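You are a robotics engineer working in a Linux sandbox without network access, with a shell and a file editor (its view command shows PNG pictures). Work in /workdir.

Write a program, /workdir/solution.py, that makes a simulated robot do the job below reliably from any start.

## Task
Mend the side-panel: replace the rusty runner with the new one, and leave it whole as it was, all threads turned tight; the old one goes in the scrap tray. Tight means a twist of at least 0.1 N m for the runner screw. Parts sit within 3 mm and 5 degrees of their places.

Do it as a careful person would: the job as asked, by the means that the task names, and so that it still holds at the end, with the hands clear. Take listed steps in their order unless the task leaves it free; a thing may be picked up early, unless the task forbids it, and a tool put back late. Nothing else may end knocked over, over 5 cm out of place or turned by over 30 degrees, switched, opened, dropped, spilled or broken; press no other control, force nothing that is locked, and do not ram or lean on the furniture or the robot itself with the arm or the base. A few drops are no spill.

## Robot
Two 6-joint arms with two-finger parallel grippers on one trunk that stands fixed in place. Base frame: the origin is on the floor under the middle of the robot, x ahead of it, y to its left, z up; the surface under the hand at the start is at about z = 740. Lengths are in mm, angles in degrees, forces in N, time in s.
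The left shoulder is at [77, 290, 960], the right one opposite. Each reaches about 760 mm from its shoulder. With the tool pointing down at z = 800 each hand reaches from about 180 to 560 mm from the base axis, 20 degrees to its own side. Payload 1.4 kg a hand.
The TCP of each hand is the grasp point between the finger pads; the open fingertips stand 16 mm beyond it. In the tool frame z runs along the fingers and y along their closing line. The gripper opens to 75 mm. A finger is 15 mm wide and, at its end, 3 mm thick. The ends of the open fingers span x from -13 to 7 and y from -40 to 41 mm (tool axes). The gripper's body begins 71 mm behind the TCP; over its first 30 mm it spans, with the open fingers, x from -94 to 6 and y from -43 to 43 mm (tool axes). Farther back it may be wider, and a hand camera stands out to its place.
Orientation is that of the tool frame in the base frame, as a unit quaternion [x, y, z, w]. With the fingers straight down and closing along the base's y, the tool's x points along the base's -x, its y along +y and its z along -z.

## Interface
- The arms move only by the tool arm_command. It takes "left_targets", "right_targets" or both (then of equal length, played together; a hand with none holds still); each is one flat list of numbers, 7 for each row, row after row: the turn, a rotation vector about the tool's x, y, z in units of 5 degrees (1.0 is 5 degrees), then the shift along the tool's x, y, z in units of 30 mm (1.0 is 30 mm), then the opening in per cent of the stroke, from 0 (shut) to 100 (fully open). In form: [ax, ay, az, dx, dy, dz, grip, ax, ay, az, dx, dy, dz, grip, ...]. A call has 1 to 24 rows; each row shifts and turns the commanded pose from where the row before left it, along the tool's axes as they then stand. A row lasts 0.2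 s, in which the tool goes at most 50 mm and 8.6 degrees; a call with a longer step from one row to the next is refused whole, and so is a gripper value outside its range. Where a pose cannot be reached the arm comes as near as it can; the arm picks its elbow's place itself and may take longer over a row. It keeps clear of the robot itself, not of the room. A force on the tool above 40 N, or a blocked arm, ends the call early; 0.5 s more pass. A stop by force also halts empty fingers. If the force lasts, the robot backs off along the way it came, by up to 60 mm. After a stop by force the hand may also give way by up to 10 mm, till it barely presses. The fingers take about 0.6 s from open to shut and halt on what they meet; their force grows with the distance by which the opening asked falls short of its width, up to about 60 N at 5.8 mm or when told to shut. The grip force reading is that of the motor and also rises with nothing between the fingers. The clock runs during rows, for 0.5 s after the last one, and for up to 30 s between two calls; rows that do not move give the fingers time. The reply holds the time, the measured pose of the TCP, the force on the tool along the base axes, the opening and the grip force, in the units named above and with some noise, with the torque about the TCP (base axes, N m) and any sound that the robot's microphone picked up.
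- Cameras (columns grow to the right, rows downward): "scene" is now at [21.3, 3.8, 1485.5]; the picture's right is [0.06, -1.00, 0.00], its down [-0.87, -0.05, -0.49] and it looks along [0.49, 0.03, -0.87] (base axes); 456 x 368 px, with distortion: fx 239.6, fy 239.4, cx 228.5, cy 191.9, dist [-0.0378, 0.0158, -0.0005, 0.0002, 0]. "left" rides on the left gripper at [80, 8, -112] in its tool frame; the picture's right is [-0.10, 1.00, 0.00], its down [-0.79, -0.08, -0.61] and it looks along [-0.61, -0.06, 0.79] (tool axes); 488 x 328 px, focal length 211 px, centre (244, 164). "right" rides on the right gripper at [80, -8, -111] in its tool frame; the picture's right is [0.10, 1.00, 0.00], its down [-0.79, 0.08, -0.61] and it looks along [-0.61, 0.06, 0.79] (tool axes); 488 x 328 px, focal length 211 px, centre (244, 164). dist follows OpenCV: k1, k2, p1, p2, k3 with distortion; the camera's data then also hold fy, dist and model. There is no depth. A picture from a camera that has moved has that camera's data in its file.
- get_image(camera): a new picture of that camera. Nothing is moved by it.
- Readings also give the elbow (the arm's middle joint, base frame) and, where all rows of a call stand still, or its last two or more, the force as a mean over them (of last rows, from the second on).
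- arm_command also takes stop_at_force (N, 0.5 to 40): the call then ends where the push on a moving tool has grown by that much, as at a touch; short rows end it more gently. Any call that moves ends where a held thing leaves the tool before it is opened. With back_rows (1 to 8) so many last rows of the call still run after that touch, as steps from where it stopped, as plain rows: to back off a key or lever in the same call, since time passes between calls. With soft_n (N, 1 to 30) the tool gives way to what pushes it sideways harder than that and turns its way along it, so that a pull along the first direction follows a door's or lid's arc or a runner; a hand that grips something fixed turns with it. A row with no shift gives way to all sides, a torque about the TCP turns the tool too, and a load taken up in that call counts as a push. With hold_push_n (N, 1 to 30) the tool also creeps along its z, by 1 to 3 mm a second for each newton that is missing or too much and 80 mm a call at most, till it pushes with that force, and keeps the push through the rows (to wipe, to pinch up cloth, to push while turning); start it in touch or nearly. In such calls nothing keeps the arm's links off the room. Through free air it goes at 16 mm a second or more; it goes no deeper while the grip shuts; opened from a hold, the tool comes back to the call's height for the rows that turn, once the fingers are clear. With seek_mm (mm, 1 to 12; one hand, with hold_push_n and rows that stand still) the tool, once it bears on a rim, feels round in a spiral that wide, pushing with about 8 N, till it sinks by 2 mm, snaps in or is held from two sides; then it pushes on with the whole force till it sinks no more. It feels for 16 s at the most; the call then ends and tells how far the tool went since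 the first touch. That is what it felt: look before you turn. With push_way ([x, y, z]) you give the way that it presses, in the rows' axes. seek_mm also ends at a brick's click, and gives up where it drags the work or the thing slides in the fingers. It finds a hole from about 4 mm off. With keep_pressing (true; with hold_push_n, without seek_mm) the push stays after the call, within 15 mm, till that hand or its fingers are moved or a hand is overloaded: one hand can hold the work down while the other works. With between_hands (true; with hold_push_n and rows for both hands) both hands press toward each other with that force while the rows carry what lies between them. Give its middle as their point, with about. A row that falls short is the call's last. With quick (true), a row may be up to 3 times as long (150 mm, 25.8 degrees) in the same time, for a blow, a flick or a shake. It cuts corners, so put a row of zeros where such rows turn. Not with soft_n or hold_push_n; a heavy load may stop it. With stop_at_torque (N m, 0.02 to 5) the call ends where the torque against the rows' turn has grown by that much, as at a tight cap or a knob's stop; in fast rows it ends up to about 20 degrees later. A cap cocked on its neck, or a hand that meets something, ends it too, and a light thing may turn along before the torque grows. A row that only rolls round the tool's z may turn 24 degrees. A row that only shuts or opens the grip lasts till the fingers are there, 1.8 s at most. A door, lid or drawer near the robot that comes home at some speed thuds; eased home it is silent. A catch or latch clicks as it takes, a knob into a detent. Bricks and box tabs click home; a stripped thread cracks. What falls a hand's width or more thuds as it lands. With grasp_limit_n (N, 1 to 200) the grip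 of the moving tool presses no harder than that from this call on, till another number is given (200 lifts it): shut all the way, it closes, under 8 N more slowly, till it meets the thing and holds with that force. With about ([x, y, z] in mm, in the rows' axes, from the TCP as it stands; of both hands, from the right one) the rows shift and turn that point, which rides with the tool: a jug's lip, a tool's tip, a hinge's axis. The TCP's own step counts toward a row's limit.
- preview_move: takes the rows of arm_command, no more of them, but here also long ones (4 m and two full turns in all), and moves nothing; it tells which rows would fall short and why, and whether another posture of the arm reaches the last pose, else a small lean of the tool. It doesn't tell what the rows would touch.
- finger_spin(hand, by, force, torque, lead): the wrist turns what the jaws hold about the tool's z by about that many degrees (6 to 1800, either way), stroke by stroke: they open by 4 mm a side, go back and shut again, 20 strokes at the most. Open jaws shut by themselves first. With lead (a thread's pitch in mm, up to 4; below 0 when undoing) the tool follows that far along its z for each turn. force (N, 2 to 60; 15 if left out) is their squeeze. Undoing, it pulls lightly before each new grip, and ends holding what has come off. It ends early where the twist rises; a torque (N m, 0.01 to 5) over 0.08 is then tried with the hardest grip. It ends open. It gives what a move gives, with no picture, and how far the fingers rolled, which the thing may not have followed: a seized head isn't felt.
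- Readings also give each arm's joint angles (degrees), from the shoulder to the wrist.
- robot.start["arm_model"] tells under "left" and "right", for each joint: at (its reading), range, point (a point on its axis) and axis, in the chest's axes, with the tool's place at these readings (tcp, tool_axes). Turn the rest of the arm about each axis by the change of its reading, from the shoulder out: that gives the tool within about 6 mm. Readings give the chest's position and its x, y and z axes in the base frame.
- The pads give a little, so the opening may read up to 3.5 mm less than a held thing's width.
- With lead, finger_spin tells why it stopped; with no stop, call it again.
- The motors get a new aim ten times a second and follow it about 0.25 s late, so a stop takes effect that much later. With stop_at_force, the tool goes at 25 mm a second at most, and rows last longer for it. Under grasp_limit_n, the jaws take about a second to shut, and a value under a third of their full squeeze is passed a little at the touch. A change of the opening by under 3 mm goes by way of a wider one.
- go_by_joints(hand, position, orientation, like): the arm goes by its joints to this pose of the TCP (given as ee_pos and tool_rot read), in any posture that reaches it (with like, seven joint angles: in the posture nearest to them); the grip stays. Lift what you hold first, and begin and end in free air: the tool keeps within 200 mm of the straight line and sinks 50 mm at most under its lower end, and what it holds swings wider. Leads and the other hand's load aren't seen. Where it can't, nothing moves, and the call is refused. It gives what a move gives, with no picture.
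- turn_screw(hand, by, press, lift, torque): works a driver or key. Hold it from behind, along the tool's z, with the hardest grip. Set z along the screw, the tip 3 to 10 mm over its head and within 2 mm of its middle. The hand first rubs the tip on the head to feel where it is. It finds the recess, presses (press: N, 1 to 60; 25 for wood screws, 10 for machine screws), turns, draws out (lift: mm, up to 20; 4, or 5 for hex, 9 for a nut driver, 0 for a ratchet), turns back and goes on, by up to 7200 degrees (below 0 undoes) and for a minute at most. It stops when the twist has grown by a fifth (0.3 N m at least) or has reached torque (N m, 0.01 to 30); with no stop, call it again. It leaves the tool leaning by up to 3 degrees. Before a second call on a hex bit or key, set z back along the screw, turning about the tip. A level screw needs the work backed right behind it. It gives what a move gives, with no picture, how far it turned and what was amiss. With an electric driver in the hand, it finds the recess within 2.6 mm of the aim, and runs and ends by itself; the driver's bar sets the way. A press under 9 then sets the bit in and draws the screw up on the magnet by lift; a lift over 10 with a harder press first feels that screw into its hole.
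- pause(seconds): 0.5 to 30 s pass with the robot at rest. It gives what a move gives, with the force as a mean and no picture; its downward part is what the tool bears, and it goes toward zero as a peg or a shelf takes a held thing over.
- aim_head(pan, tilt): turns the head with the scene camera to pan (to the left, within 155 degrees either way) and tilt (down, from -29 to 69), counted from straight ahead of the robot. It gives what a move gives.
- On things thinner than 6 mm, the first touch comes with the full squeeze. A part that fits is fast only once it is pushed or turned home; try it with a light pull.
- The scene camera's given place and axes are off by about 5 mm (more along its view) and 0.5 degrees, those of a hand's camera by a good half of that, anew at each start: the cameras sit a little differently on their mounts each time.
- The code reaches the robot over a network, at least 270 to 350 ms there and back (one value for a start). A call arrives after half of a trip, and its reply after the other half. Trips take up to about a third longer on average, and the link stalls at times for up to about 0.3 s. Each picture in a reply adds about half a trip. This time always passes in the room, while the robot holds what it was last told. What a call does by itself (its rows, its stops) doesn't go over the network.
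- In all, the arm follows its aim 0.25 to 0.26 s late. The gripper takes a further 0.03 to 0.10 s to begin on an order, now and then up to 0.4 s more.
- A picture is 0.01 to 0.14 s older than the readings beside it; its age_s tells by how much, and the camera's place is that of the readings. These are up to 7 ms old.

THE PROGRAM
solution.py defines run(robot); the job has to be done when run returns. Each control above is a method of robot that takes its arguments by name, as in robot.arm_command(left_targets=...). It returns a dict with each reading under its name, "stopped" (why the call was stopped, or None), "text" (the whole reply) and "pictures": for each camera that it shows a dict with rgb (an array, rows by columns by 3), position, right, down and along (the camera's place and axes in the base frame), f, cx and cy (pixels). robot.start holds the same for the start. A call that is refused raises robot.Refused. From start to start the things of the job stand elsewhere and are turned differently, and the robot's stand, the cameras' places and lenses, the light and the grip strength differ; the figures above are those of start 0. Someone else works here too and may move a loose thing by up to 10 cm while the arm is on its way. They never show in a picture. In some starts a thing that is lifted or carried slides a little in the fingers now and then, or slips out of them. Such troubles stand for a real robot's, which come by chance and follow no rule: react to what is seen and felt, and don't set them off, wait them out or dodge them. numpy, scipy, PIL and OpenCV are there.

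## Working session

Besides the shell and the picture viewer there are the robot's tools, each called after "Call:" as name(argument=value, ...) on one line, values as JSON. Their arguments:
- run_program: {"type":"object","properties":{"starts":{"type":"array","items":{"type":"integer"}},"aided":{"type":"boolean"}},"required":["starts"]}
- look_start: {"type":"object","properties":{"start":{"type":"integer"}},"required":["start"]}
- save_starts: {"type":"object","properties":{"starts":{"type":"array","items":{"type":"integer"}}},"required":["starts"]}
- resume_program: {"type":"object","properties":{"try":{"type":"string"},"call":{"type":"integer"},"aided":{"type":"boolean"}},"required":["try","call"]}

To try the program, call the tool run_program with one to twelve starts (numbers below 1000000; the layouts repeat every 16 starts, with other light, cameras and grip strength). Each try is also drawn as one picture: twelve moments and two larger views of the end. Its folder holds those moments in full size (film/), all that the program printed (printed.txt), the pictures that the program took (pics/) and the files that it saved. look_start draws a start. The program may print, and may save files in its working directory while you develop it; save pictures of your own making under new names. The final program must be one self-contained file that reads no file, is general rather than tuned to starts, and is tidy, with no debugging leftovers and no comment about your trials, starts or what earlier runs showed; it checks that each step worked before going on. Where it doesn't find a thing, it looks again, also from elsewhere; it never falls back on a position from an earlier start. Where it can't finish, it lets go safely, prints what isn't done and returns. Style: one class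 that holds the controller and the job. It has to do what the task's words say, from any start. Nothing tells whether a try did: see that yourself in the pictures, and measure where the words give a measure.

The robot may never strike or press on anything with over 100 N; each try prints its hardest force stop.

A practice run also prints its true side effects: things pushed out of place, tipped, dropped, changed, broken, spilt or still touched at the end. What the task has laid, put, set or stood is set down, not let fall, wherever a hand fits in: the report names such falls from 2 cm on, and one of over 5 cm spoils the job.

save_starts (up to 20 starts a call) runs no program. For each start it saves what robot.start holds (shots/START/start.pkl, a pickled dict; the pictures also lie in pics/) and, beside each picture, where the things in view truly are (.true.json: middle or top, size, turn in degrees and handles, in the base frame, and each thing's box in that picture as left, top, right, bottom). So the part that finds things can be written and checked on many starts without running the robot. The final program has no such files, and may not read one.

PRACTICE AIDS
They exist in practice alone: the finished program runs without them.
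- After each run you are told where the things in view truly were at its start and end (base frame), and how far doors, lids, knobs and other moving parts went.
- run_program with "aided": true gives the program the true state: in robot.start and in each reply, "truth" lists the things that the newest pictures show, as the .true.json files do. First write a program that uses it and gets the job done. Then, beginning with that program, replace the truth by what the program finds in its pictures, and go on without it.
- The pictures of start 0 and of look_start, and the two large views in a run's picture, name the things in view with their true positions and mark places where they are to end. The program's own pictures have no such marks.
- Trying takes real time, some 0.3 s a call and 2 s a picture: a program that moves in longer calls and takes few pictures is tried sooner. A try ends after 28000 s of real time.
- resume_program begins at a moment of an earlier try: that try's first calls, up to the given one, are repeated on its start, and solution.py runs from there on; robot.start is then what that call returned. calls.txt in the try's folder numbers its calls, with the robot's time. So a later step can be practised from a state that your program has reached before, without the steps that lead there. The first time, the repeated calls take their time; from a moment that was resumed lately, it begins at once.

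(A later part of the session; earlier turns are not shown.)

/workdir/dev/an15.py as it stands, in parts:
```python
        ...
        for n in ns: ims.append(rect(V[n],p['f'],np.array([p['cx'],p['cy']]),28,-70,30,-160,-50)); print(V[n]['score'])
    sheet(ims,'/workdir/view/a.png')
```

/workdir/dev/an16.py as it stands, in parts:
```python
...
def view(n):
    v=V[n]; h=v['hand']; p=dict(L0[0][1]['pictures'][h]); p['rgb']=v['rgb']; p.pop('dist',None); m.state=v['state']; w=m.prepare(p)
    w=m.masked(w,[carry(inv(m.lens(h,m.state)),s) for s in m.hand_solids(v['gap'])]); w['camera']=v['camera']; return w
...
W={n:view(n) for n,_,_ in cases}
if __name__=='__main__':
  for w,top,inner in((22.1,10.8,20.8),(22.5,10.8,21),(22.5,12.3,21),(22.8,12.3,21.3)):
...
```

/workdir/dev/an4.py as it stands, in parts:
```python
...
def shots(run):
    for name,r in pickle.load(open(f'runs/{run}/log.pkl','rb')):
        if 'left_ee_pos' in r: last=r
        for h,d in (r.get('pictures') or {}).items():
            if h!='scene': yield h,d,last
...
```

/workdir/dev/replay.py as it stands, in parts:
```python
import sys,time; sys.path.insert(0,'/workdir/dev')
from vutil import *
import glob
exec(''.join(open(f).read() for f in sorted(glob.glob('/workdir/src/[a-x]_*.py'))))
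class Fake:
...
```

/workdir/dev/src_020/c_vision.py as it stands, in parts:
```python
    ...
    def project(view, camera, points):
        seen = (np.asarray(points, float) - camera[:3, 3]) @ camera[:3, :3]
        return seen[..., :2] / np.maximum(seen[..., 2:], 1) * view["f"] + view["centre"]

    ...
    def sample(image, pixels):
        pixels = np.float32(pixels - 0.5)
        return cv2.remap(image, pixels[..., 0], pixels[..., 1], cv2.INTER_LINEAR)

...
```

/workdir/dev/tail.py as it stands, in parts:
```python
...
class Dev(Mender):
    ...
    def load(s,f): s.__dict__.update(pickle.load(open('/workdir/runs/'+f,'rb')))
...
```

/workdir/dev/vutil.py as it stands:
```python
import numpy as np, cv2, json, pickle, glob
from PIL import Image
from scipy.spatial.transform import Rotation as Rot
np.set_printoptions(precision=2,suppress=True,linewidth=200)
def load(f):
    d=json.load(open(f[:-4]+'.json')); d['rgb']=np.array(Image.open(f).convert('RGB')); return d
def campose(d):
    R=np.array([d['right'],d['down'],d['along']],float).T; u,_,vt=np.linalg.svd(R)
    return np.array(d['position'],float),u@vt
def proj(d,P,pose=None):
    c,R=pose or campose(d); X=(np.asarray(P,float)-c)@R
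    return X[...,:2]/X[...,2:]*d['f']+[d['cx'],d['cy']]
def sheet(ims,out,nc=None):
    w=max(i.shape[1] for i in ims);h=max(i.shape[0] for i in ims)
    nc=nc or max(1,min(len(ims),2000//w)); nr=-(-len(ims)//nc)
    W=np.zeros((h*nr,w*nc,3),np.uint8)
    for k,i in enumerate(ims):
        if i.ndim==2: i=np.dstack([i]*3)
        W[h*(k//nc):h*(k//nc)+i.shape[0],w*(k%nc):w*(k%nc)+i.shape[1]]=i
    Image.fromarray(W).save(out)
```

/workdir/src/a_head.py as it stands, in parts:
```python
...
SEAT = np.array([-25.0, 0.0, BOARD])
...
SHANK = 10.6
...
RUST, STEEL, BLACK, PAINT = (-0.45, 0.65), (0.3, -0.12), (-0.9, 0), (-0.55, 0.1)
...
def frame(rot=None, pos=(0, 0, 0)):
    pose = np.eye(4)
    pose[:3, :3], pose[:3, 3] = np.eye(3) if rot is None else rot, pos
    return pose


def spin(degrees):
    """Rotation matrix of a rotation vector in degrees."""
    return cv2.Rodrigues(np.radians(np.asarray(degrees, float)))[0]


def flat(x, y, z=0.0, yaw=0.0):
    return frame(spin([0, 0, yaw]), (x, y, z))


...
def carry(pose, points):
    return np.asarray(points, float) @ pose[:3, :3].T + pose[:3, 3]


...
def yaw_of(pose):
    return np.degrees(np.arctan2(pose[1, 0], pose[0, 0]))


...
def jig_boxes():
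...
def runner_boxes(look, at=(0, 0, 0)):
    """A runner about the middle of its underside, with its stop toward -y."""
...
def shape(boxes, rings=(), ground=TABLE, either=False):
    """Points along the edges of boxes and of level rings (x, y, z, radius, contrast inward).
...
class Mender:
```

```bash
cd /workdir; python3 - <<'P'
import pickle,numpy as np
for s,rng,y in ((62,range(278,297),10),(62,range(321,337),-85),(56,range(48,56),105),(57,range(275,293),10),(51,range(44,53),105)):
    L=pickle.load(open(f'runs/023_start{s}/log.pkl','rb'))
    p0=[t for t in L[0][1]['truth'] if t['name']=='oak side-panel'][0]['centre']
    print(s)
    for i in rng:
        n,r=L[i]
        T=[(np.round(np.array(t['centre'])-[p0[0],p0[1],740],1).tolist(),t['yaw'],t['tilt']) for t in r.get('truth') or [] if t['name']=='runner screw' and abs(t['centre'][1]-p0[1]-y)<20]
        print(i,n,r.get('time_s'),r.get('left_finger_gap'),r.get('right_finger_gap'),(r.get('left_joint angles') or [0])[-1],(r.get('right_joint angles') or [0])[-1],T)
P
```

```text
62
278 arm_command 571.9 40.0 19.5 -10.2 103.4 [([-25.0, 10.0, 30.0], -89.0, 0)]
279 arm_command 574.9 40.0 9.4 -10.2 -97.3 [([-25.0, 10.0, 31.0], 111.0, 0)]
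280 arm_command 577.9 40.0 20.5 -10.2 103.2 [([-25.0, 10.0, 31.0], 111.0, 0)]
281 arm_command 581.0 40.0 9.6 -10.2 -97.2 [([-24.0, 10.0, 32.0], -49.0, 1)]
282 arm_command 584.0 40.0 19.5 -10.2 103.2 [([-25.0, 10.0, 31.0], -106.0, 0)]
283 arm_command 586.1 40.0 9.6 -10.2 -4.0 [([-25.0, 10.0, 31.0], -102.0, 0)]
284 arm_command 587.4 40.0 20.5 -10.2 -5.3 [([-25.0, 10.0, 31.0], -102.0, 0)]
285 arm_command 591.4 40.0 20.5 -10.2 -7.6 [([-25.0, 10.0, 31.0], -102.0, 0)]
286 arm_command 596.0 20.0 20.5 -1.6 -7.5 [([-25.0, 10.0, 31.0], -102.0, 0)]
287 arm_command 598.6 20.0 20.5 -1.4 -7.5 [([-25.0, 10.0, 31.0], -102.0, 0)]
288 get_image None None None 0 0 [([-25.0, 10.0, 31.0], -102.0, 0)]
289 arm_command 602.5 20.0 20.5 -1.4 -7.4 [([-25.0, 10.0, 31.0], -102.0, 0)]
290 arm_command 604.1 20.0 20.5 -1.4 -7.4 [([-25.0, 10.0, 31.0], -102.0, 0)]
291 arm_command 605.3 9.4 20.5 -1.4 -7.4 [([-25.0, 10.0, 31.0], -102.0, 0)]
292 get_image None None None 0 0 [([-25.0, 10.0, 31.0], -102.0, 0)]
293 arm_command 607.5 9.4 20.5 -1.4 -7.4 [([-25.0, 10.0, 31.0], -102.0, 0)]
294 arm_command 608.7 9.4 20.5 -1.3 -7.4 [([-25.0, 10.0, 31.0], -102.0, 0)]
295 arm_command 609.9 9.4 20.5 -1.4 -7.4 [([-25.0, 10.0, 31.0], -102.0, 0)]
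296 arm_command 612.1 9.4 20.5 -1.3 -7.4 [([-25.0, 10.0, 31.0], -102.0, 0)]
62
321 arm_command 684.0 20.5 20.5 -9.8 103.5 [([-25.0, -85.0, 30.0], -83.0, 0)]
322 arm_command 687.1 20.5 9.6 -9.8 -97.4 [([-25.0, -85.0, 31.0], 116.0, 0)]
323 arm_command 690.1 20.5 19.5 -9.8 103.0 [([-25.0, -85.0, 31.0], 117.0, 0)]
324 arm_command 693.1 20.5 9.4 -9.8 -97.5 [([-25.0, -85.0, 32.0], -44.0, 1)]
325 arm_command 696.2 20.5 20.3 -9.8 103.2 [([-25.0, -85.0, 31.0], -75.0, 0)]
326 arm_command 698.4 20.5 9.6 -9.8 -1.6 [([-25.0, -85.0, 31.0], -68.0, 0)]
327 arm_command 699.6 20.5 19.5 -9.8 -2.3 [([-25.0, -85.0, 31.0], -69.0, 0)]
328 arm_command 702.9 20.5 19.5 -9.8 2.7 [([-25.0, -85.0, 31.0], -69.0, 0)]
329 get_image None None None 0 0 [([-25.0, -85.0, 31.0], -69.0, 0)]
330 arm_command 706.6 20.5 19.5 -9.8 3.2 [([-25.0, -85.0, 31.0], -69.0, 0)]
331 arm_command 708.2 20.5 19.5 -9.8 3.0 [([-25.0, -85.0, 31.0], -69.0, 0)]
332 arm_command 709.4 20.5 9.6 -9.8 2.9 [([-25.0, -85.0, 31.0], -69.0, 0)]
333 get_image None None None 0 0 [([-25.0, -85.0, 31.0], -69.0, 0)]
334 arm_command 711.7 20.5 9.6 -9.8 2.9 [([-25.0, -85.0, 31.0], -69.0, 0)]
335 arm_command 712.9 20.5 9.6 -9.8 2.9 [([-25.0, -85.0, 31.0], -69.0, 0)]
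336 arm_command 714.9 20.5 9.6 -9.8 2.9 [([-25.0, -85.0, 31.0], -69.0, 0)]
56
48 arm_command 127.3 9.6 19.5 99.7 -11.6 [([-25.0, 105.0, 31.0], 112.0, 0)]
49 arm_command 130.5 20.5 19.5 -100.8 -11.6 [([-25.0, 105.0, 31.0], 113.0, 0)]
50 arm_command 133.6 9.6 19.5 100.2 -11.6 [([-25.0, 105.0, 31.0], -47.0, 0)]
51 arm_command 136.8 20.5 19.5 -100.9 -11.6 [([-25.0, 105.0, 31.0], -89.0, 0)]
52 arm_command 139.1 9.6 19.5 5.5 -11.6 [([-25.0, 105.0, 31.0], -83.0, 0)]
53 arm_command 140.7 20.5 19.5 6.0 -11.6 [([-25.0, 105.0, 31.0], -83.0, 0)]
54 arm_command 143.8 20.5 19.5 0.9 -11.6 [([-25.0, 105.0, 31.0], -83.0, 0)]
55 arm_command 146.5 20.5 19.5 0.4 -11.6 [([-25.0, 105.0, 31.0], -83.0, 0)]
57
275 arm_command 581.2 50.4 9.4 -12.1 -99.6 [([-25.0, 10.0, 31.0], 111.0, 0)]
276 arm_command 584.2 50.4 20.5 -12.1 100.3 [([-25.0, 10.0, 31.0], 112.0, 0)]
277 arm_command 587.3 50.4 9.4 -12.1 -99.8 [([-25.0, 11.0, 31.0], -51.0, 0)]
278 arm_command 590.4 50.4 20.4 -12.1 100.1 [([-25.0, 10.0, 31.0], -83.0, 0)]
279 arm_command 592.6 50.4 9.4 -12.1 -9.6 [([-25.0, 11.0, 31.0], 33.0, 0)]
280 arm_command 594.2 50.4 20.4 -12.1 -9.5 [([-25.0, 11.0, 31.0], 33.0, 0)]
281 arm_command 598.4 50.4 20.4 -12.1 -4.6 [([-25.0, 11.0, 31.0], 33.0, 0)]
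282 arm_command 602.7 20.4 20.4 -3.1 -4.6 [([-25.0, 11.0, 31.0], 33.0, 0)]
283 arm_command 605.3 20.4 20.4 -2.0 -4.6 [([-25.0, 11.0, 31.0], 33.0, 0)]
284 get_image None None None 0 0 [([-25.0, 11.0, 31.0], 33.0, 0)]
285 arm_command 609.3 20.4 20.4 -2.7 -4.6 [([-25.0, 11.0, 31.0], 33.0, 0)]
286 arm_command 611.0 20.4 20.4 -2.8 -4.6 [([-25.0, 11.0, 31.0], 33.0, 0)]
287 arm_command 612.2 9.4 20.4 -2.7 -4.6 [([-25.0, 10.0, 31.0], 32.0, 0)]
288 get_image None None None 0 0 [([-25.0, 10.0, 31.0], 33.0, 0)]
289 arm_command 614.7 9.4 20.4 -2.7 -4.6 [([-25.0, 10.0, 31.0], 33.0, 0)]
290 arm_command 616.0 9.4 20.4 -2.8 -4.6 [([-25.0, 11.0, 31.0], 33.0, 0)]
291 arm_command 617.3 9.4 20.4 -2.8 -4.6 [([-25.0, 11.0, 32.0], 33.0, 0)]
292 arm_command 619.6 9.4 20.4 -2.6 -4.6 []
51
44 arm_command 123.3 19.4 20.5 -101.2 -11.1 [([-25.0, 105.0, 31.0], 111.0, 0)]
45 get_image None None None 0 0 [([-25.0, 105.0, 31.0], 111.0, 0)]
46 arm_command 127.3 19.4 20.5 -101.2 -11.1 [([-25.0, 105.0, 31.0], 111.0, 0)]
47 arm_command 129.0 19.4 20.5 -101.5 -11.1 [([-25.0, 105.0, 31.0], 111.0, 0)]
48 arm_command 132.1 9.4 20.5 99.3 -11.1 [([-25.0, 105.0, 31.0], -49.0, 0)]
49 arm_command 135.2 20.5 20.5 -100.8 -11.1 [([-25.0, 105.0, 31.0], -98.0, 0)]
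50 arm_command 137.5 9.4 20.5 6.9 -11.1 [([-25.0, 105.0, 31.0], -96.0, 0)]
51 arm_command 139.7 20.5 20.5 7.2 -11.1 [([-25.0, 105.0, 31.0], -97.0, 0)]
52 arm_command 142.4 20.5 20.5 -0.6 -11.1 [([-25.0, 105.0, 31.0], -97.0, 0)]
```

```bash
cd /workdir; for s in 58 61; do grep -E "stroke|pulled|pinch|turning|move " runs/021_start$s/out.txt | cut -c1-150 | awk '/stroke/{ if ($4>1700 || $4<400) print; next} {print}' | head -48; done; grep -h -E "let go" runs/021_start5[134]/out.txt | cut -c1-100
```

```text
#15 t=36 turning left 23 55
#23 t=60 stroke 109 9.4 [-5.1  3.9  0.2] [([-25, -85, 26], 19, 0)]
#25 t=64 stroke 219 9.4 [-2.8  2.7  0.5] [([-25, -85, 26], 126, 0)]
#27 t=69 stroke 329 9.4 [-3.6  2.1  0.5] [([-25, -85, 26], -125, 0)]
#53 t=128 stroke 1752 9.4 [-5.6  4.   1.6] [([-25, -85, 30], -161, 0)]
#55 t=133 stroke 1862 9.4 [-4.3  3.   0.6] [([-25, -85, 31], -56, 0)]
#57 t=137 stroke 1972 9.4 [-3.5  2.6  2.5] [([-25, -85, 31], 54, 0)]
#59 t=142 stroke 2081 9.4 [-3.3  2.2  0.8] [([-25, -85, 31], 161, 0)]
#61 t=146 stroke 2191 9.4 [-3.9  2.4  0.3] [([-25, -85, 31], -90, 0)]
#62 t=148 turning left 14 100
#68 t=164 stroke 199 9.1 [-1.1  2.   2. ] [([-25, 10, 26], 109, 0)]
#70 t=170 stroke 398 9.1 [-1.7 -0.4  0.3] [([-25, 10, 27], -50, 0)]
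#84 t=214 stroke 1794 9.4 [-3.3  1.3 -0.7] [([-25, 10, 30], -89, 0)]
#86 t=220 stroke 1993 9.4 [-3.1  1.4  0.3] [([-25, 10, 31], 111, 0)]
#88 t=226 stroke 2193 9.4 [-3.9 -0.1  0.5] [([-25, 10, 31], -48, 1)]
#89 t=228 turning left 14 100
#96 t=246 stroke 199 9.1 [-5.2  1.4  2.1] [([-25, 105, 26], 108, 0)]
#98 t=252 stroke 398 9.1 [-2.6 -0.3  0.8] [([-25, 105, 27], -56, 0)]
#112 t=295 stroke 1793 9.4 [-5.5  1.7  1.5] [([-25, 105, 30], -174, 0)]
#114 t=301 stroke 1992 9.4 [-4.  -0.1  1.9] [([-25, 105, 31], 26, 0)]
#116 t=308 stroke 2192 9.4 [-5.   1.1  1.9] [([-25, 105, 31], -134, 0)]
#117 t=309 move left 23
#128 t=334 pinch [ 0.35 -0.22  3.34] 9.4 [-0.8  1.2  1.5] [([-25, -85, 31], -90, 0)]
#129 t=337 pulled 5.417720820486579 9.4 [ 0.6  0.2 -5.7] [([-25, -85, 34], -90, 1)]
#131 t=340 turning right 23 55
#138 t=361 stroke 109 9.4 [-4.1 -2.2  0.6] [([-25, -84, 31], 19, 1)]
#140 t=365 stroke 217 9.4 [-5.6 -1.4  0.3] [([-25, -85, 31], -42, 0)]
#142 t=370 stroke 217 0.0 [-2.2 -1.3  0. ] [([-25, -85, 31], -106, 0)]
#149 t=386 stroke 327 9.4 [-3.  -1.8 -1.3] [([-25, -85, 32], 4, 1)]
#151 t=390 stroke 373 9.4 [0.2 1.3 3.2] [([-25, -85, 31], -53, 0)]
#160 t=410 pinch [-1.25  1.28  2.71] 9.4 [-0.9  0.2  1.9] [([-25, -85, 31], -53, 0)]
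#161 t=413 pulled 13.080720573068447 9.4 [-1.5  0.2 -0.9] [([-26, -84, 44], -54, 1)]
#173 t=437 move left 14
#180 t=450 pinch [0.17 0.23 4.04] 9.4 [-0.2 -1.   1.4] [([-25, 10, 31], -50, 0)]
#181 t=453 pulled 13.148077128448904 9.4 [-1.8  0.8 -0.3] [([-26, 11, 43], -50, 1)]
#193 t=477 move left 14
#200 t=489 pinch [0.34 0.13 4.59] 9.4 [-0.9 -1.3  2.7] [([-25, 105, 31], -134, 0)]
#201 t=492 pulled 10.281529729503859 9.1 [-0.9  0.2 -5.2] [([-25, 105, 40], -133, 2)]
#16 t=38 turning right 14 100
#22 t=56 stroke 199 9.0 [-2.7 -0.5  0.5] [([-25, -85, 26], 109, 0)]
#24 t=62 stroke 398 9.3 [-3.3 -1.3  0.7] [([-25, -85, 27], -49, 0)]
#38 t=105 stroke 1793 9.6 [-4.2 -0.1  1.3] [([-25, -85, 30], -94, 0)]
#40 t=111 stroke 1992 9.6 [-5.4 -0.6  0.2] [([-25, -85, 31], 106, 0)]
#42 t=117 stroke 2191 9.6 [-2.8 -1.7 -0.3] [([-24, -85, 31], -53, 1)]
#43 t=118 turning right 14 70
#49 t=135 stroke 139 9.3 [-1.1 -0.9 -0.6] [([-25, 10, 26], 49, 0)]
#51 t=140 stroke 278 9.3 [-3.  -1.3  0.5] [([-25, 10, 26], -172, 0)]
#73 t=194 stroke 1808 9.6 [-5.1 -2.9  0.7] [([-25, 10, 30], -73, 0)]
#75 t=200 stroke 1947 9.6 [-0.2  1.2  0.7] [([-25, 10, 31], 67, 0)]
#77 t=205 stroke 2086 9.3 [-5.1 -2.6  0.5] [([-25, 10, 31], -154, 0)]
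#79 t=210 stroke 2196 9.3 [-0.8 -0.1 -0.1] [([-25, 10, 32], -43, 1)]
#80 t=211 turning left 28 70
#87 t=231 stroke 140 9.3 [-3.6  3.6  0.1] [([-25, 105, 26], 50, 0)]
#89 t=236 stroke 279 9.3 [-2.7  1.7  0.7] [([-25, 105, 26], -172, 0)]
#111 t=291 stroke 1814 9.3 [-2.6  2.5  1.1] [([-25, 105, 30], -120, 0)]
#113 t=296 stroke 1954 9.3 [-2.5  2.6  0.6] [([-25, 105, 31], 18, 0)]
#115 t=300 stroke 2093 9.6 [-3.1  2.8  0.9] [([-25, 105, 31], 154, 0)]
#117 t=305 stroke 2196 9.3 [-3.1  1.3  1.1] [([-25, 105, 31], -107, 0)]
#118 t=306 move right 41
#126 t=324 pinch [-0.07 -0.79  2.77] 9.0 [-1.1  0.2  1.1] [([-25, -85, 32], -49, 1)]
#127 t=327 pulled 15.288758687558698 9.0 [-0.4 -0.1 -1.1] [([-31, -87, 45], -49, 1)]
#137 t=346 move left 32
#148 t=374 pinch [ 0.27 -0.2   4.35] 9.3 [-1.1  0.1  1.3] [([-25, 10, 31], -41, 0)]
#149 t=376 pulled 8.788785467977505 9.3 [ 0.4  0.2 -0.5] [([-29, 13, 39], -41, 2)]
#161 t=400 move left 23
#168 t=411 pinch [ 1.05 -0.46  5.63] 9.0 [ 0.2 -0.2  1.2] [([-25, 105, 31], -105, 0)]
#169 t=414 pulled 2.9917174612152166 9.0 [ 0.6 -1.3 -8.2] [([-25, 105, 33], -103, 0)]
#171 t=417 turning left 28 70
#177 t=431 stroke 140 9.6 [-3.1  3.   1.4] [([-25, 105, 32], 38, 1)]
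#179 t=437 stroke 140 0.0 [ 1.1 -0.4 -0.9] [([-25, 105, 31], -62, 0)]
#185 t=450 stroke 280 9.6 [-2.6  3.   0.4] [([-25, 105, 32], 79, 1)]
#187 t=454 stroke 373 9.6 [-3.1  1.2  0.9] [([-25, 105, 31], 22, 0)]
#195 t=467 pinch [-0.99  0.8   1.76] 9.6 [-0.6 -0.9  1.6] [([-25, 105, 31], 22, 0)]
#196 t=470 pulled 12.998321466130164 9.6 [-0.6 -0.2 -0.4] [([-30, 107, 43], 22, 1)]
#261 t=617 move left 23
#269 t=634 pinch [-1.64  0.71  1.62] 9.0 [-0.7  1.1  1.5] [([36, 225, 20], 52, 1)]
#270 t=638 pulled 11.187576527087913 9.0 [ 2.2 -0.6 -1.3] [([31, 226, 29], 51, 2)]
#282 t=660 move right 41
#291 t=682 pinch [-0.9  -0.96  1.16] 9.0 [-1.8 -1.7  1.9] [([-34, 226, 20], -18, 2)]
#292 t=686 pulled 8.65098359244223 9.0 [ 2.2  3.1 -0.8] [([-36, 225, 25], -18, 2)]
#304 t=710 move left 32
#312 t=727 pinch [ 0.88 -0.06  2.52] 9.0 [-1.6  0.3  4.9] [([1, 225, 19], -17, 2)]
#313 t=730 pulled 12.853076721282832 9.0 [-0.4  0.3 -1. ] [([-6, 227, 31], -17, 2)]
#325 t=754 turning right 14 100
#332 t=776 stroke 199 9.3 [-3.7 -0.4  1.4] [([-25, -85, 31], 115, 0)]
#334 t=784 stroke 398 9.6 [-0.7  0.7  0.4] [([-25, -85, 30], -84, 0)]
#121 t=336 let go [([-35, 225, 20], -12, 0)] ([-15, -217, 6], 0, 0)
#143 t=381 let go [([0, 226, 20], -24, 0)] ([-15, -217, 6], 0, 0)
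#164 t=422 let go [([36, 224, 20], -53, 0)] ([-15, -217, 6], 0, 0)
#184 t=468 let go ([7, 349, 10], -6, 0) ([1, 350, 14], -7, 0)
#246 t=602 let go [([-25, 105, 31], -57, 0)] ([-25, 0, 33], -90, 0)
#266 t=641 let go [([-25, -85, 31], -45, 0)] ([-25, 0, 33], -90, 0)
#283 t=672 let go [([-25, 10, 31], -52, 0)] ([-25, 0, 33], -90, 0)
#123 t=341 let go [([-35, 225, 20], -11, 0)] ([-25, -239, 6], 7, 0)
#144 t=388 let go [([1, 225, 20], -25, 0)] ([-25, -239, 6], 7, 0)
#172 t=445 let go [([36, 225, 20], -28, 0)] ([-25, -239, 6], 7, 0)
#192 t=493 let go ([22, 356, 10], 14, 0) ([22, 358, 14], 13, 0)
#262 t=647 let go [([-25, 105, 31], -44, 0)] ([-25, 0, 33], -90, 0)
#283 t=693 let go [([-25, -85, 31], -44, 0)] ([-25, 0, 33], -90, 0)
#303 t=734 let go [([-25, 10, 31], -48, 0)] ([-25, 0, 33], -90, 0)
#120 t=329 let go [([-34, 225, 20], -15, 0)] ([-28, -236, 6], 7, 0)
#142 t=378 let go [([1, 225, 20], -24, 0)] ([-28, -236, 6], 7, 0)
#162 t=416 let go [([35, 225, 20], -33, 0)] ([-28, -236, 6], 7, 0)
#182 t=460 let go ([31, 355, 10], -22, 0) ([30, 353, 14], -22, 0)
#247 t=599 let go [([-25, 105, 31], -49, 0)] ([-25, 0, 33], -90, 0)
#274 t=656 let go [([-25, -85, 31], -46, 0)] ([-25, 0, 33], -90, 0)
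#299 t=709 let go [([-25, 10, 31], -48, 0)] ([-25, -1, 33], -90, 0)
```

```bash
cd /workdir; cat > dev/sh1.py <<'P'
import sys; sys.path.insert(0,'/workdir/dev')
from vutil import *
ims=[]
for s in sys.argv[1:]:
    S=pickle.load(open(f'runs/023_start{s}/shots.pkl','rb'))
    for k,sh in enumerate(S):
        for v in sh['views'][:3]:
            c=v['camera']; p=(sh['true']-c[:3,3])@c[:3,:3]; u=p[:2]/p[2]*v['f']+v['centre']
            im=cv2.getRectSubPix(v['rgb'],(54,44),(float(u[0]),float(u[1]))); im=cv2.resize(im,None,fx=4,fy=4,interpolation=cv2.INTER_CUBIC)
            cv2.putText(im,f"{s}.{k} d{p[2]:.0f} t{sh['info']['tilt']}",(3,14),0,.45,(0,255,0),1); ims.append(im)
sheet(ims,'view/a.png',9)
P
python3 dev/sh1.py 56
```

```text
(no output)
```

View /workdir/view/a.png

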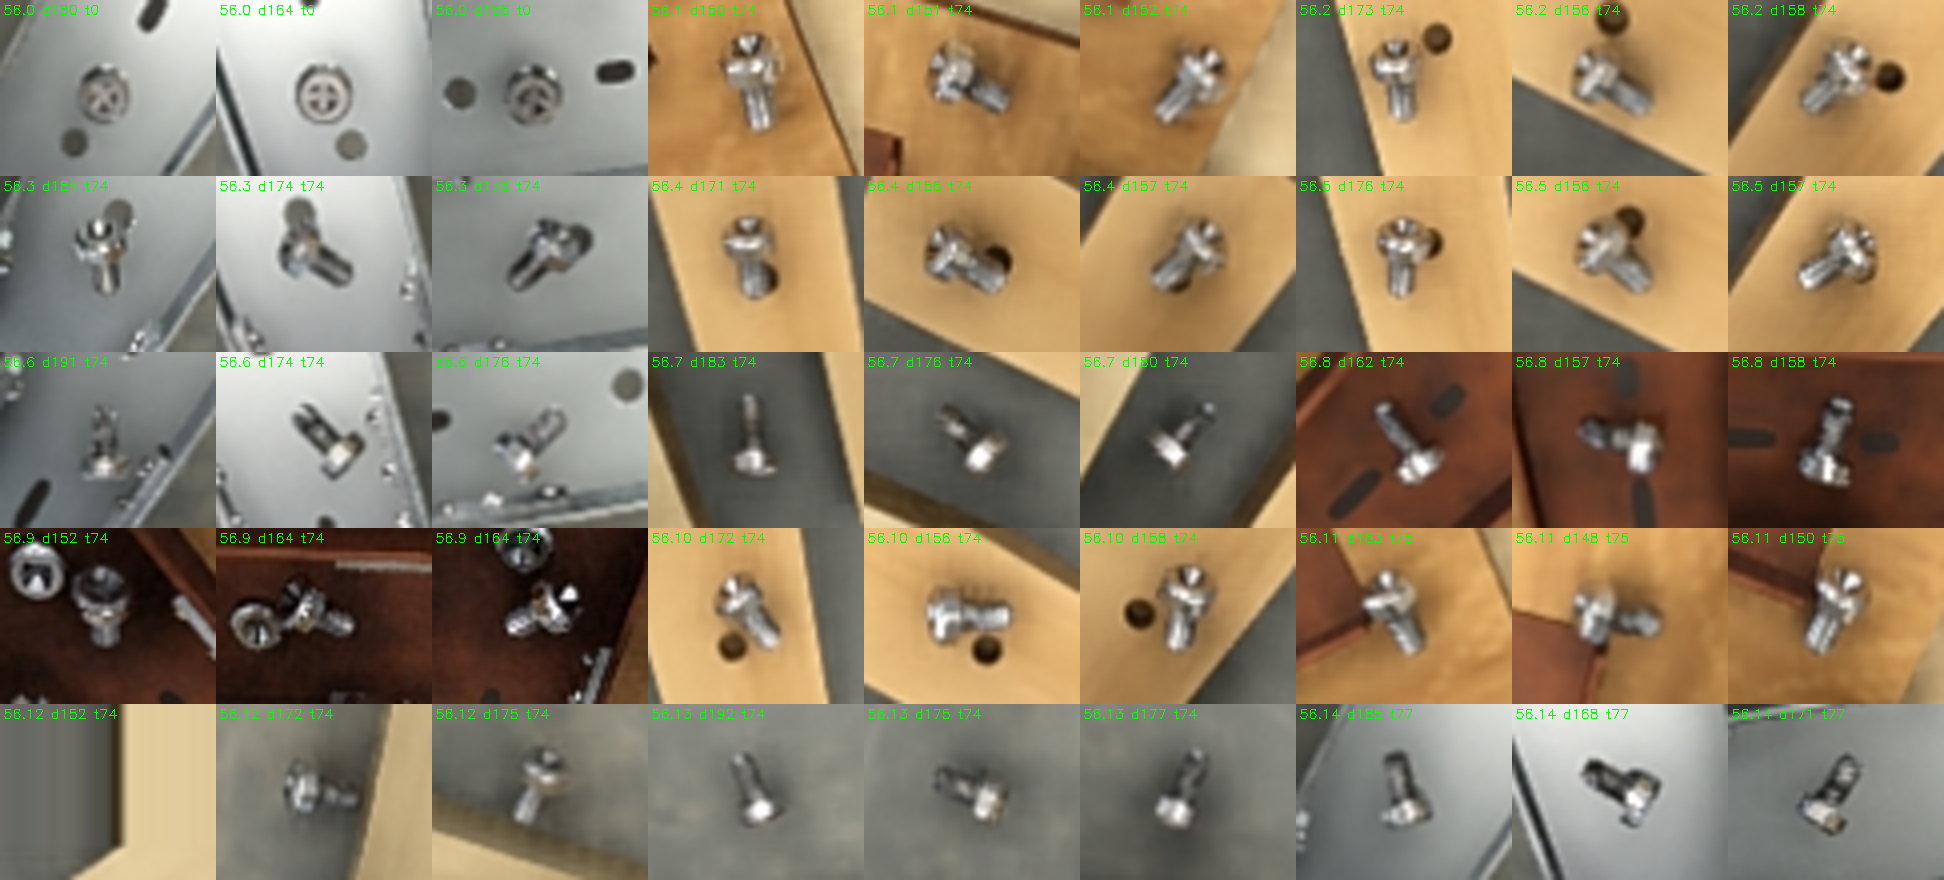

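```bash
cd /workdir; python3 dev/sh1.py 57 62 51; python3 - <<'P'
import sys; sys.path.insert(0,'/workdir/dev')
from vutil import *
ims=[]
for s,k in ((56,2),(56,9),(57,2),(62,5)):
    sh=pickle.load(open(f'runs/023_start{s}/shots.pkl','rb'))[k]
    ims+=[v['rgb'] for v in sh['views']]
sheet(ims,'view/b.png',3)
P
ls runs/022_start56
```

```text
calls.txt
film
film.png
keep107.pkl
log.pkl
out.txt
pics
printed.txt
solution.py
views.pkl
```

View /workdir/view/a.png

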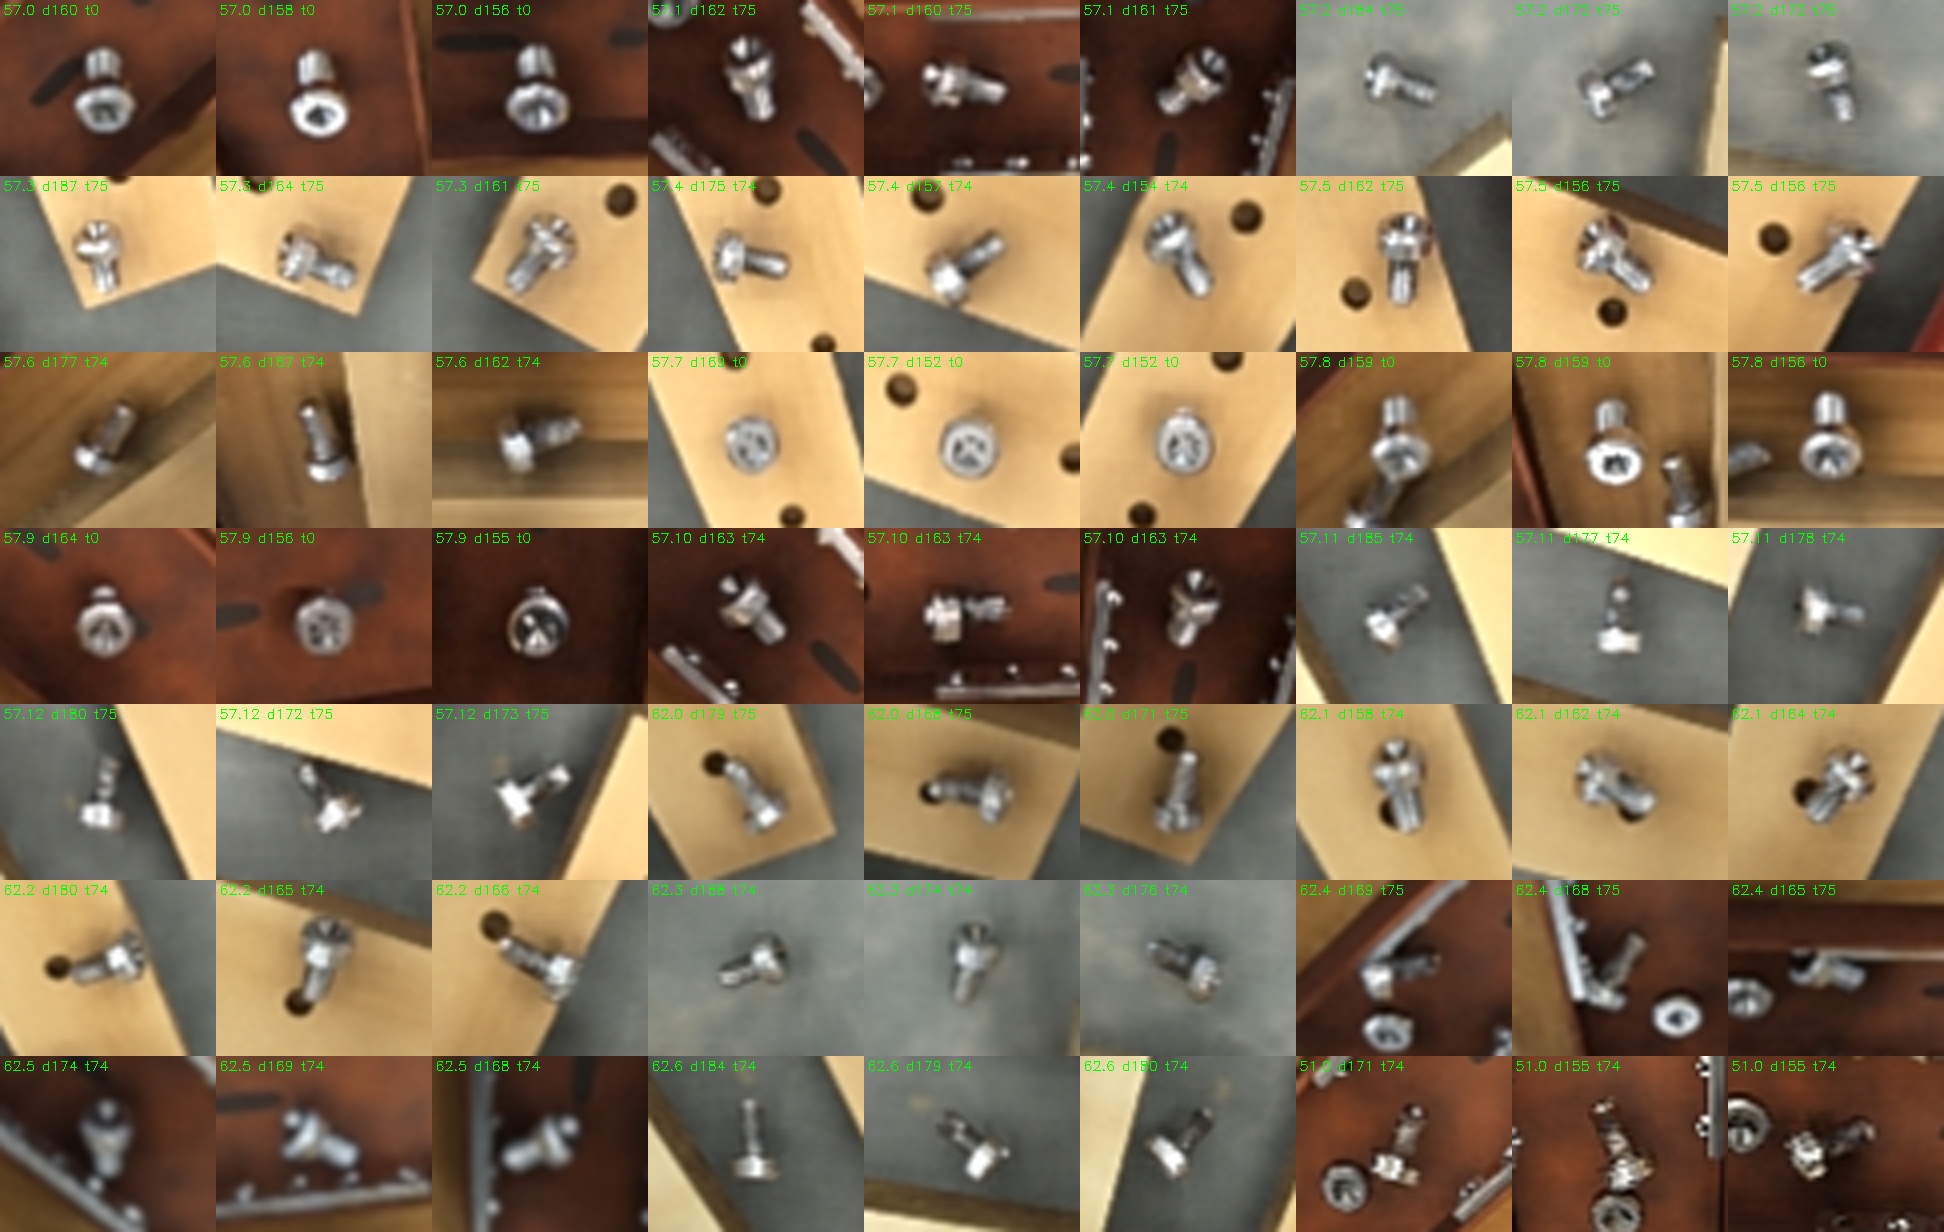

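View /workdir/view/b.png

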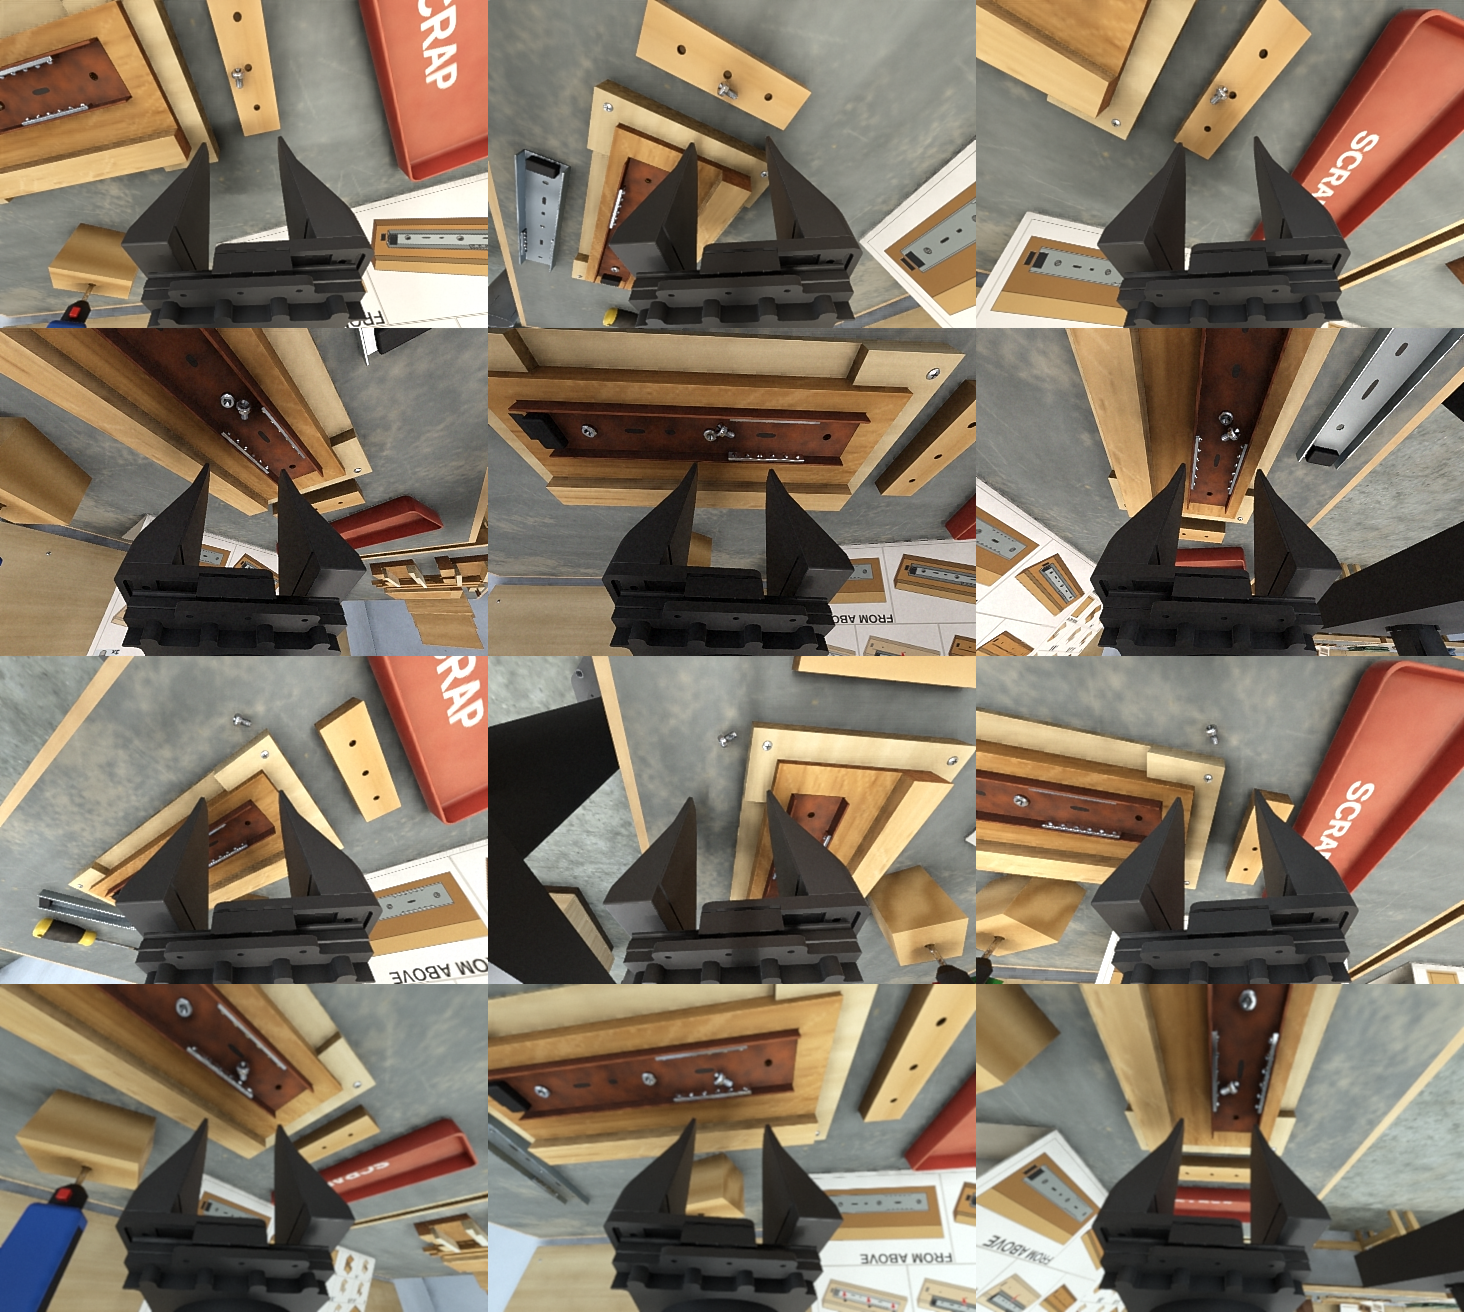

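```bash
cd /workdir; cat > dev/det.py <<'P'
import sys,time; sys.path.insert(0,'/workdir/dev')
from vutil import *
exec(''.join(open(f).read() for f in sorted(glob.glob('/workdir/src/[a-x]_*.py'))))
LYING=frame(spin([0,-74.5,0]),(6.7,0,2.4))
def screw_solids(pose):
    def rings(*pairs): return carry(pose,[(r*np.cos(a),r*np.sin(a),z) for r,z in pairs for a in np.arange(12)*np.pi/6])
    return [rings((1.8,-1),(2.5,0),(2.5,SHANK)),rings((5.3,SHANK),(5.3,SHANK+3),(4,SHANK+4.6))]
def ground(boxes,P):
    B=np.array(boxes); x,y=P[...,0,None],P[...,1,None]
    return np.where((B[:,0]<=x)&(x<=B[:,3])&(B[:,1]<=y)&(y<=B[:,4]),B[:,5],-1).max(-1)
PAR=dict(med=27,l=0.45,c=0.25,g0=0.2,g1=0.3,ring=1.0,rw=3,busy=0.4,b=0.12,dark=0.7,edge=0.0)
def cues(view,p):
    col=np.float32(view['rgb'])+25; back=np.float32(cv2.medianBlur(view['rgb'],p['med']))+25
    look=lambda c:np.dstack([np.log(c.mean(2)),np.log(c[...,0]/c[...,2])])
    L,B=look(col),look(back); d=L-B
    w0=np.percentile(B[...,1][~view['mask']],15)
    grey=np.clip(1-(L[...,1]-w0-p['g0'])/p['g1'],0,1)
    odd=np.clip(np.maximum(np.maximum(d[...,0]/p['l'],np.minimum(-d[...,0]/p['l'],p['dark'])),-d[...,1]/p['c']),0,1)*grey
    g=np.hypot(*np.gradient(L[...,0])); busy=g/(g+p['b'])*grey
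    return np.float32(odd+p['busy']*busy)
def template(view,pose,at,p):
    px=lambda P:Mender.project(view,view['camera'],P)
    m=np.zeros((41*4,41*4),np.uint8)
    for s in screw_solids(pose): cv2.fillConvexPoly(m,cv2.convexHull(np.int32(np.round((px(s)-px(at)+20.5)*4-0.5))),1)
    inner=cv2.resize(np.float32(m),(41,41),interpolation=cv2.INTER_AREA)
    k=cv2.getStructuringElement(cv2.MORPH_ELLIPSE,(8*p['rw']+1,)*2)
    ring=cv2.resize(np.float32(cv2.dilate(m,k)-m),(41,41),interpolation=cv2.INTER_AREA)
    return inner/inner.sum()-p['ring']*ring/ring.sum()
def search(views,boxes,screws,mid,half,step,azs,p):
    P=np.dstack([*np.mgrid[-half:half+.1:step,-half:half+.1:step],np.zeros((int(2*half/step)+1,)*2)])+[mid[0],mid[1],0]
    P[...,2]=ground(boxes,P); at=np.array([mid[0],mid[1],np.median(P[...,2])])
    poses=[flat(0,0,0,a)@LYING for a in azs]+[flat(0,0,1.2)]
    S=np.zeros((len(poses),)+P.shape[:2]); N=np.zeros(P.shape[:2])
    for v in views:
        px=Mender.project(v,v['camera'],P); ok=Mender.sample(v['free'],px)>.99
        if not ok.any(): continue
        lo=np.maximum(np.int32(px[ok].min(0))-24,0); hi=np.int32(px[ok].max(0))+24
        patch=v['cue'][lo[1]:hi[1],lo[0]:hi[0]]
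        for k,pose in enumerate(poses): S[k]+=ok*Mender.sample(cv2.filter2D(patch,-1,template(v,flat(*at)@pose,at,p)),px-lo)
        N+=ok
    S/=np.maximum(N,2)
    for q in screws: S*=np.hypot(P[...,0]-q[0],P[...,1]-q[1])>9
    k,i,j=np.unravel_index(S.argmax(),S.shape)
    return S[k,i,j],flat(*P[i,j])@poses[k]
def data():
    for s in (56,57,62,51):
        for k,sh in enumerate(pickle.load(open(f'/workdir/runs/023_start{s}/shots.pkl','rb'))): yield f'{s}.{k}',sh
def detect(sh,p,R=60):
    V=sh['views']
    for v in V: v['cue']=cues(v,p); v['free']=cv2.erode(np.float32(~v['mask']),np.ones((21,21)),borderValue=0)
    boxes=jig_boxes()+runner_boxes(RUST,SEAT); known=list(sh['screws'])+[(74*a,161*b) for a in(-1,1) for b in(-1,1)]
    res=[search(V,boxes,known,sh['true'][:2]+[x+7,y-5],15,1,range(0,360,20),p) for x in range(-R,R+1,30) for y in range(-R,R+1,30)]
    return sorted(res,key=lambda r:-r[0]),boxes,known
if __name__=='__main__':
    p=dict(PAR); p.update(eval('dict(%s)'%','.join(sys.argv[1:]))); ims=[]; margins=[]
    for name,sh in data():
        t0=time.time(); res,boxes,known=detect(sh,p)
        d=lambda r:np.hypot(*(carry(r[1],(0,0,7))-sh['true'])[:2])
        good=[r for r in res if d(r)<4]; bad=[r for r in res if d(r)>16]
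        s,pose=search(sh['views'],boxes,known,carry((good or res)[0][1],(0,0,7)),3,.5,range(0,360,5),p)
        margins.append(s-bad[0][0])
        print(name,sh['info']['tilt'],'true %.2f'%s,carry(pose,(0,0,7))-sh['true'],'up' if pose[2,2]>.9 else round(yaw_of(pose)),'false %.2f'%bad[0][0],bad[0][1][:3,3].round(),'t%.1f'%(time.time()-t0),'<<<' if bad[0][0]>s else '')
        for v in sh['views'][:2]:
            px=lambda P:Mender.project(v,v['camera'],P); u=px(sh['true'])
            im=cv2.getRectSubPix(v['rgb'],(48,40),(float(u[0]-.5),float(u[1]-.5))); im=cv2.resize(im,None,fx=4,fy=4,interpolation=cv2.INTER_CUBIC)
            for so in screw_solids(pose): cv2.polylines(im,[cv2.convexHull(np.int32((px(so)-u+[24,20])*4))],True,(0,255,0))
            cv2.putText(im,name,(3,14),0,.45,(0,255,0),1); ims.append(im)
    print(np.sort(margins)); sheet(ims,'/workdir/view/a.png',10)
P
python3 dev/det.py
```

```text
56.0 0 true 0.39 [ 0.  -1.  -2.8] up false 0.47 [-139. -130.    1.] t2.0 <<<
56.1 74 true 0.80 [ 1.91  0.03 -1.43] -15 false 0.62 [-44.  91.  39.] t2.0 
56.2 74 true 0.75 [ 0.41 -0.49 -0.43] -10 false 0.24 [ 48. 203.   1.] t2.1 
56.3 74 true 0.49 [ -3.5  -36.5   -2.73] -95 false 0.49 [-139. -114.    1.] t2.0 <<<
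56.4 74 true 0.81 [ 0.91 -0.5  -0.43] -5 false 0.27 [-72. 171.  23.] t2.0 
56.5 74 true 0.84 [ 0.91  0.03 -0.43] -15 false 0.19 [-62. 171.  23.] t2.1 
56.6 74 true 0.48 [ 0.04 -0.58 -2.73] 115 false 0.49 [-139. -114.    1.] t2.1 <<<
56.7 74 true 0.47 [-0.91 -0.03 -0.73] 165 false 0.33 [ 59. 165.  23.] t2.1 
56.8 74 true 0.91 [ 0.09 -0.53 -0.13] 165 false 0.58 [-1. 31. 30.] t2.1 
56.9 74 true 0.78 [ 0.45 -0.07 -0.13] 50 false 0.57 [-1. 76. 30.] t2.1 
56.10 74 true 0.83 [ 0.92 -0.03 -0.43] 25 false 0.30 [ 58. 162.  23.] t2.1 
56.11 75 true 0.87 [ 1.41 -1.   -1.43] 0 false 0.62 [-6. 76. 39.] t2.1 
56.12 74 true 0.32 [ 0.91 -0.99 -0.73] -10 false 0.44 [-43.  90.  39.] t1.8 <<<
56.13 74 true 0.37 [-0.41 -0.5  -0.73] -175 false 0.34 [-102.  287.    1.] t2.0 
56.14 77 true 0.51 [ 0.57 -0.06 -2.73] 135 false 0.47 [-138. -114.    1.] t2.5 
57.0 0 true 0.83 [-1.   0.   0.8] up false 0.43 [-37. -75.  31.] t2.1 
57.1 75 true 0.88 [-0.05  0.42 -0.13] 60 false 0.58 [ 1. 78. 30.] t2.0 
57.2 75 true 0.44 [ 0.42  0.46 -0.73] 30 false 0.29 [-60. 205.   1.] t2.2 
57.3 75 true 0.66 [ 0.41 -0.98 -0.43] -10 false 0.38 [ 36. 264.   1.] t2.1 
57.4 74 true 0.76 [ 0.45 -0.08 -0.43] 55 false 0.34 [-25. 260.   1.] t2.5 
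57.5 75 true 0.78 [ 0.92 -0.47 -0.43] -25 false 0.45 [-42. 298.   1.] t2.1 
57.6 74 true 0.66 [ 0.52 -0.09 -1.43] 100 false 0.47 [-28. -69.  31.] t2.1 
57.7 0 true 0.98 [ 0.  -0.5 -0.5] up false 0.30 [ 89. 266.   1.] t2.1 
57.8 0 true 0.86 [-0.5 -0.5 -1.5] up false 0.67 [ 26. -37.  30.] t2.1 
57.9 0 true 0.96 [0.  0.  0.8] up false 0.82 [ 26. -36.  30.] t2.1 
57.10 74 true 0.87 [-0.51  0.41 -0.13] 85 false 0.79 [ 26. -36.  30.] t2.8 
57.11 74 true 0.44 [ 0.52 -0.09 -0.73] 100 false 0.36 [ 17. 264.   1.] t3.0 
57.12 75 true 0.40 [ 0.04 -0.08 -0.73] 130 false 0.35 [-33. 260.   1.] t2.3 
62.0 75 true 0.90 [ 0.09 -0.97 -0.43] -165 false 0.46 [ 23. 296.   1.] t2.9 
62.1 74 true 0.84 [ 0.91  0.03 -0.43] -15 false 0.45 [-35. 295.   1.] t2.1 
62.2 74 true 0.76 [-0.01 -0.91 -0.43] -90 false 0.47 [ -8. 296.   1.] t2.1 
62.3 74 true 0.38 [-0.48 -0.91 -0.73] -100 false 0.29 [-73. 172.  23.] t2.2 
62.4 75 true 0.72 [ 0.45 -0.57 -0.13] 50 false 0.54 [-4. 18. 31.] t2.5 
62.5 74 true 0.71 [-0.06  0.94 -0.13] 50 false 0.50 [-41.  76.  31.] t2.5 
62.6 74 true 0.44 [-0.43 -0.05 -0.73] 150 false 0.23 [ 47. 203.   1.] t2.1 
51.0 74 true 0.77 [ 0.04 -0.08 -0.13] 110 false 0.56 [-8. 74. 39.] t2.1 
[-0.12 -0.08 -0.01 -0.    0.03  0.04  0.05  0.07  0.09  0.09  0.14  0.14  0.15  0.18  0.18  0.19  0.2   0.21  0.21  0.21  0.22  0.25  0.28  0.29  0.3   0.33  0.33  0.4   0.41  0.41  0.44  0.51  0.53
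  0.54  0.65  0.68]
```

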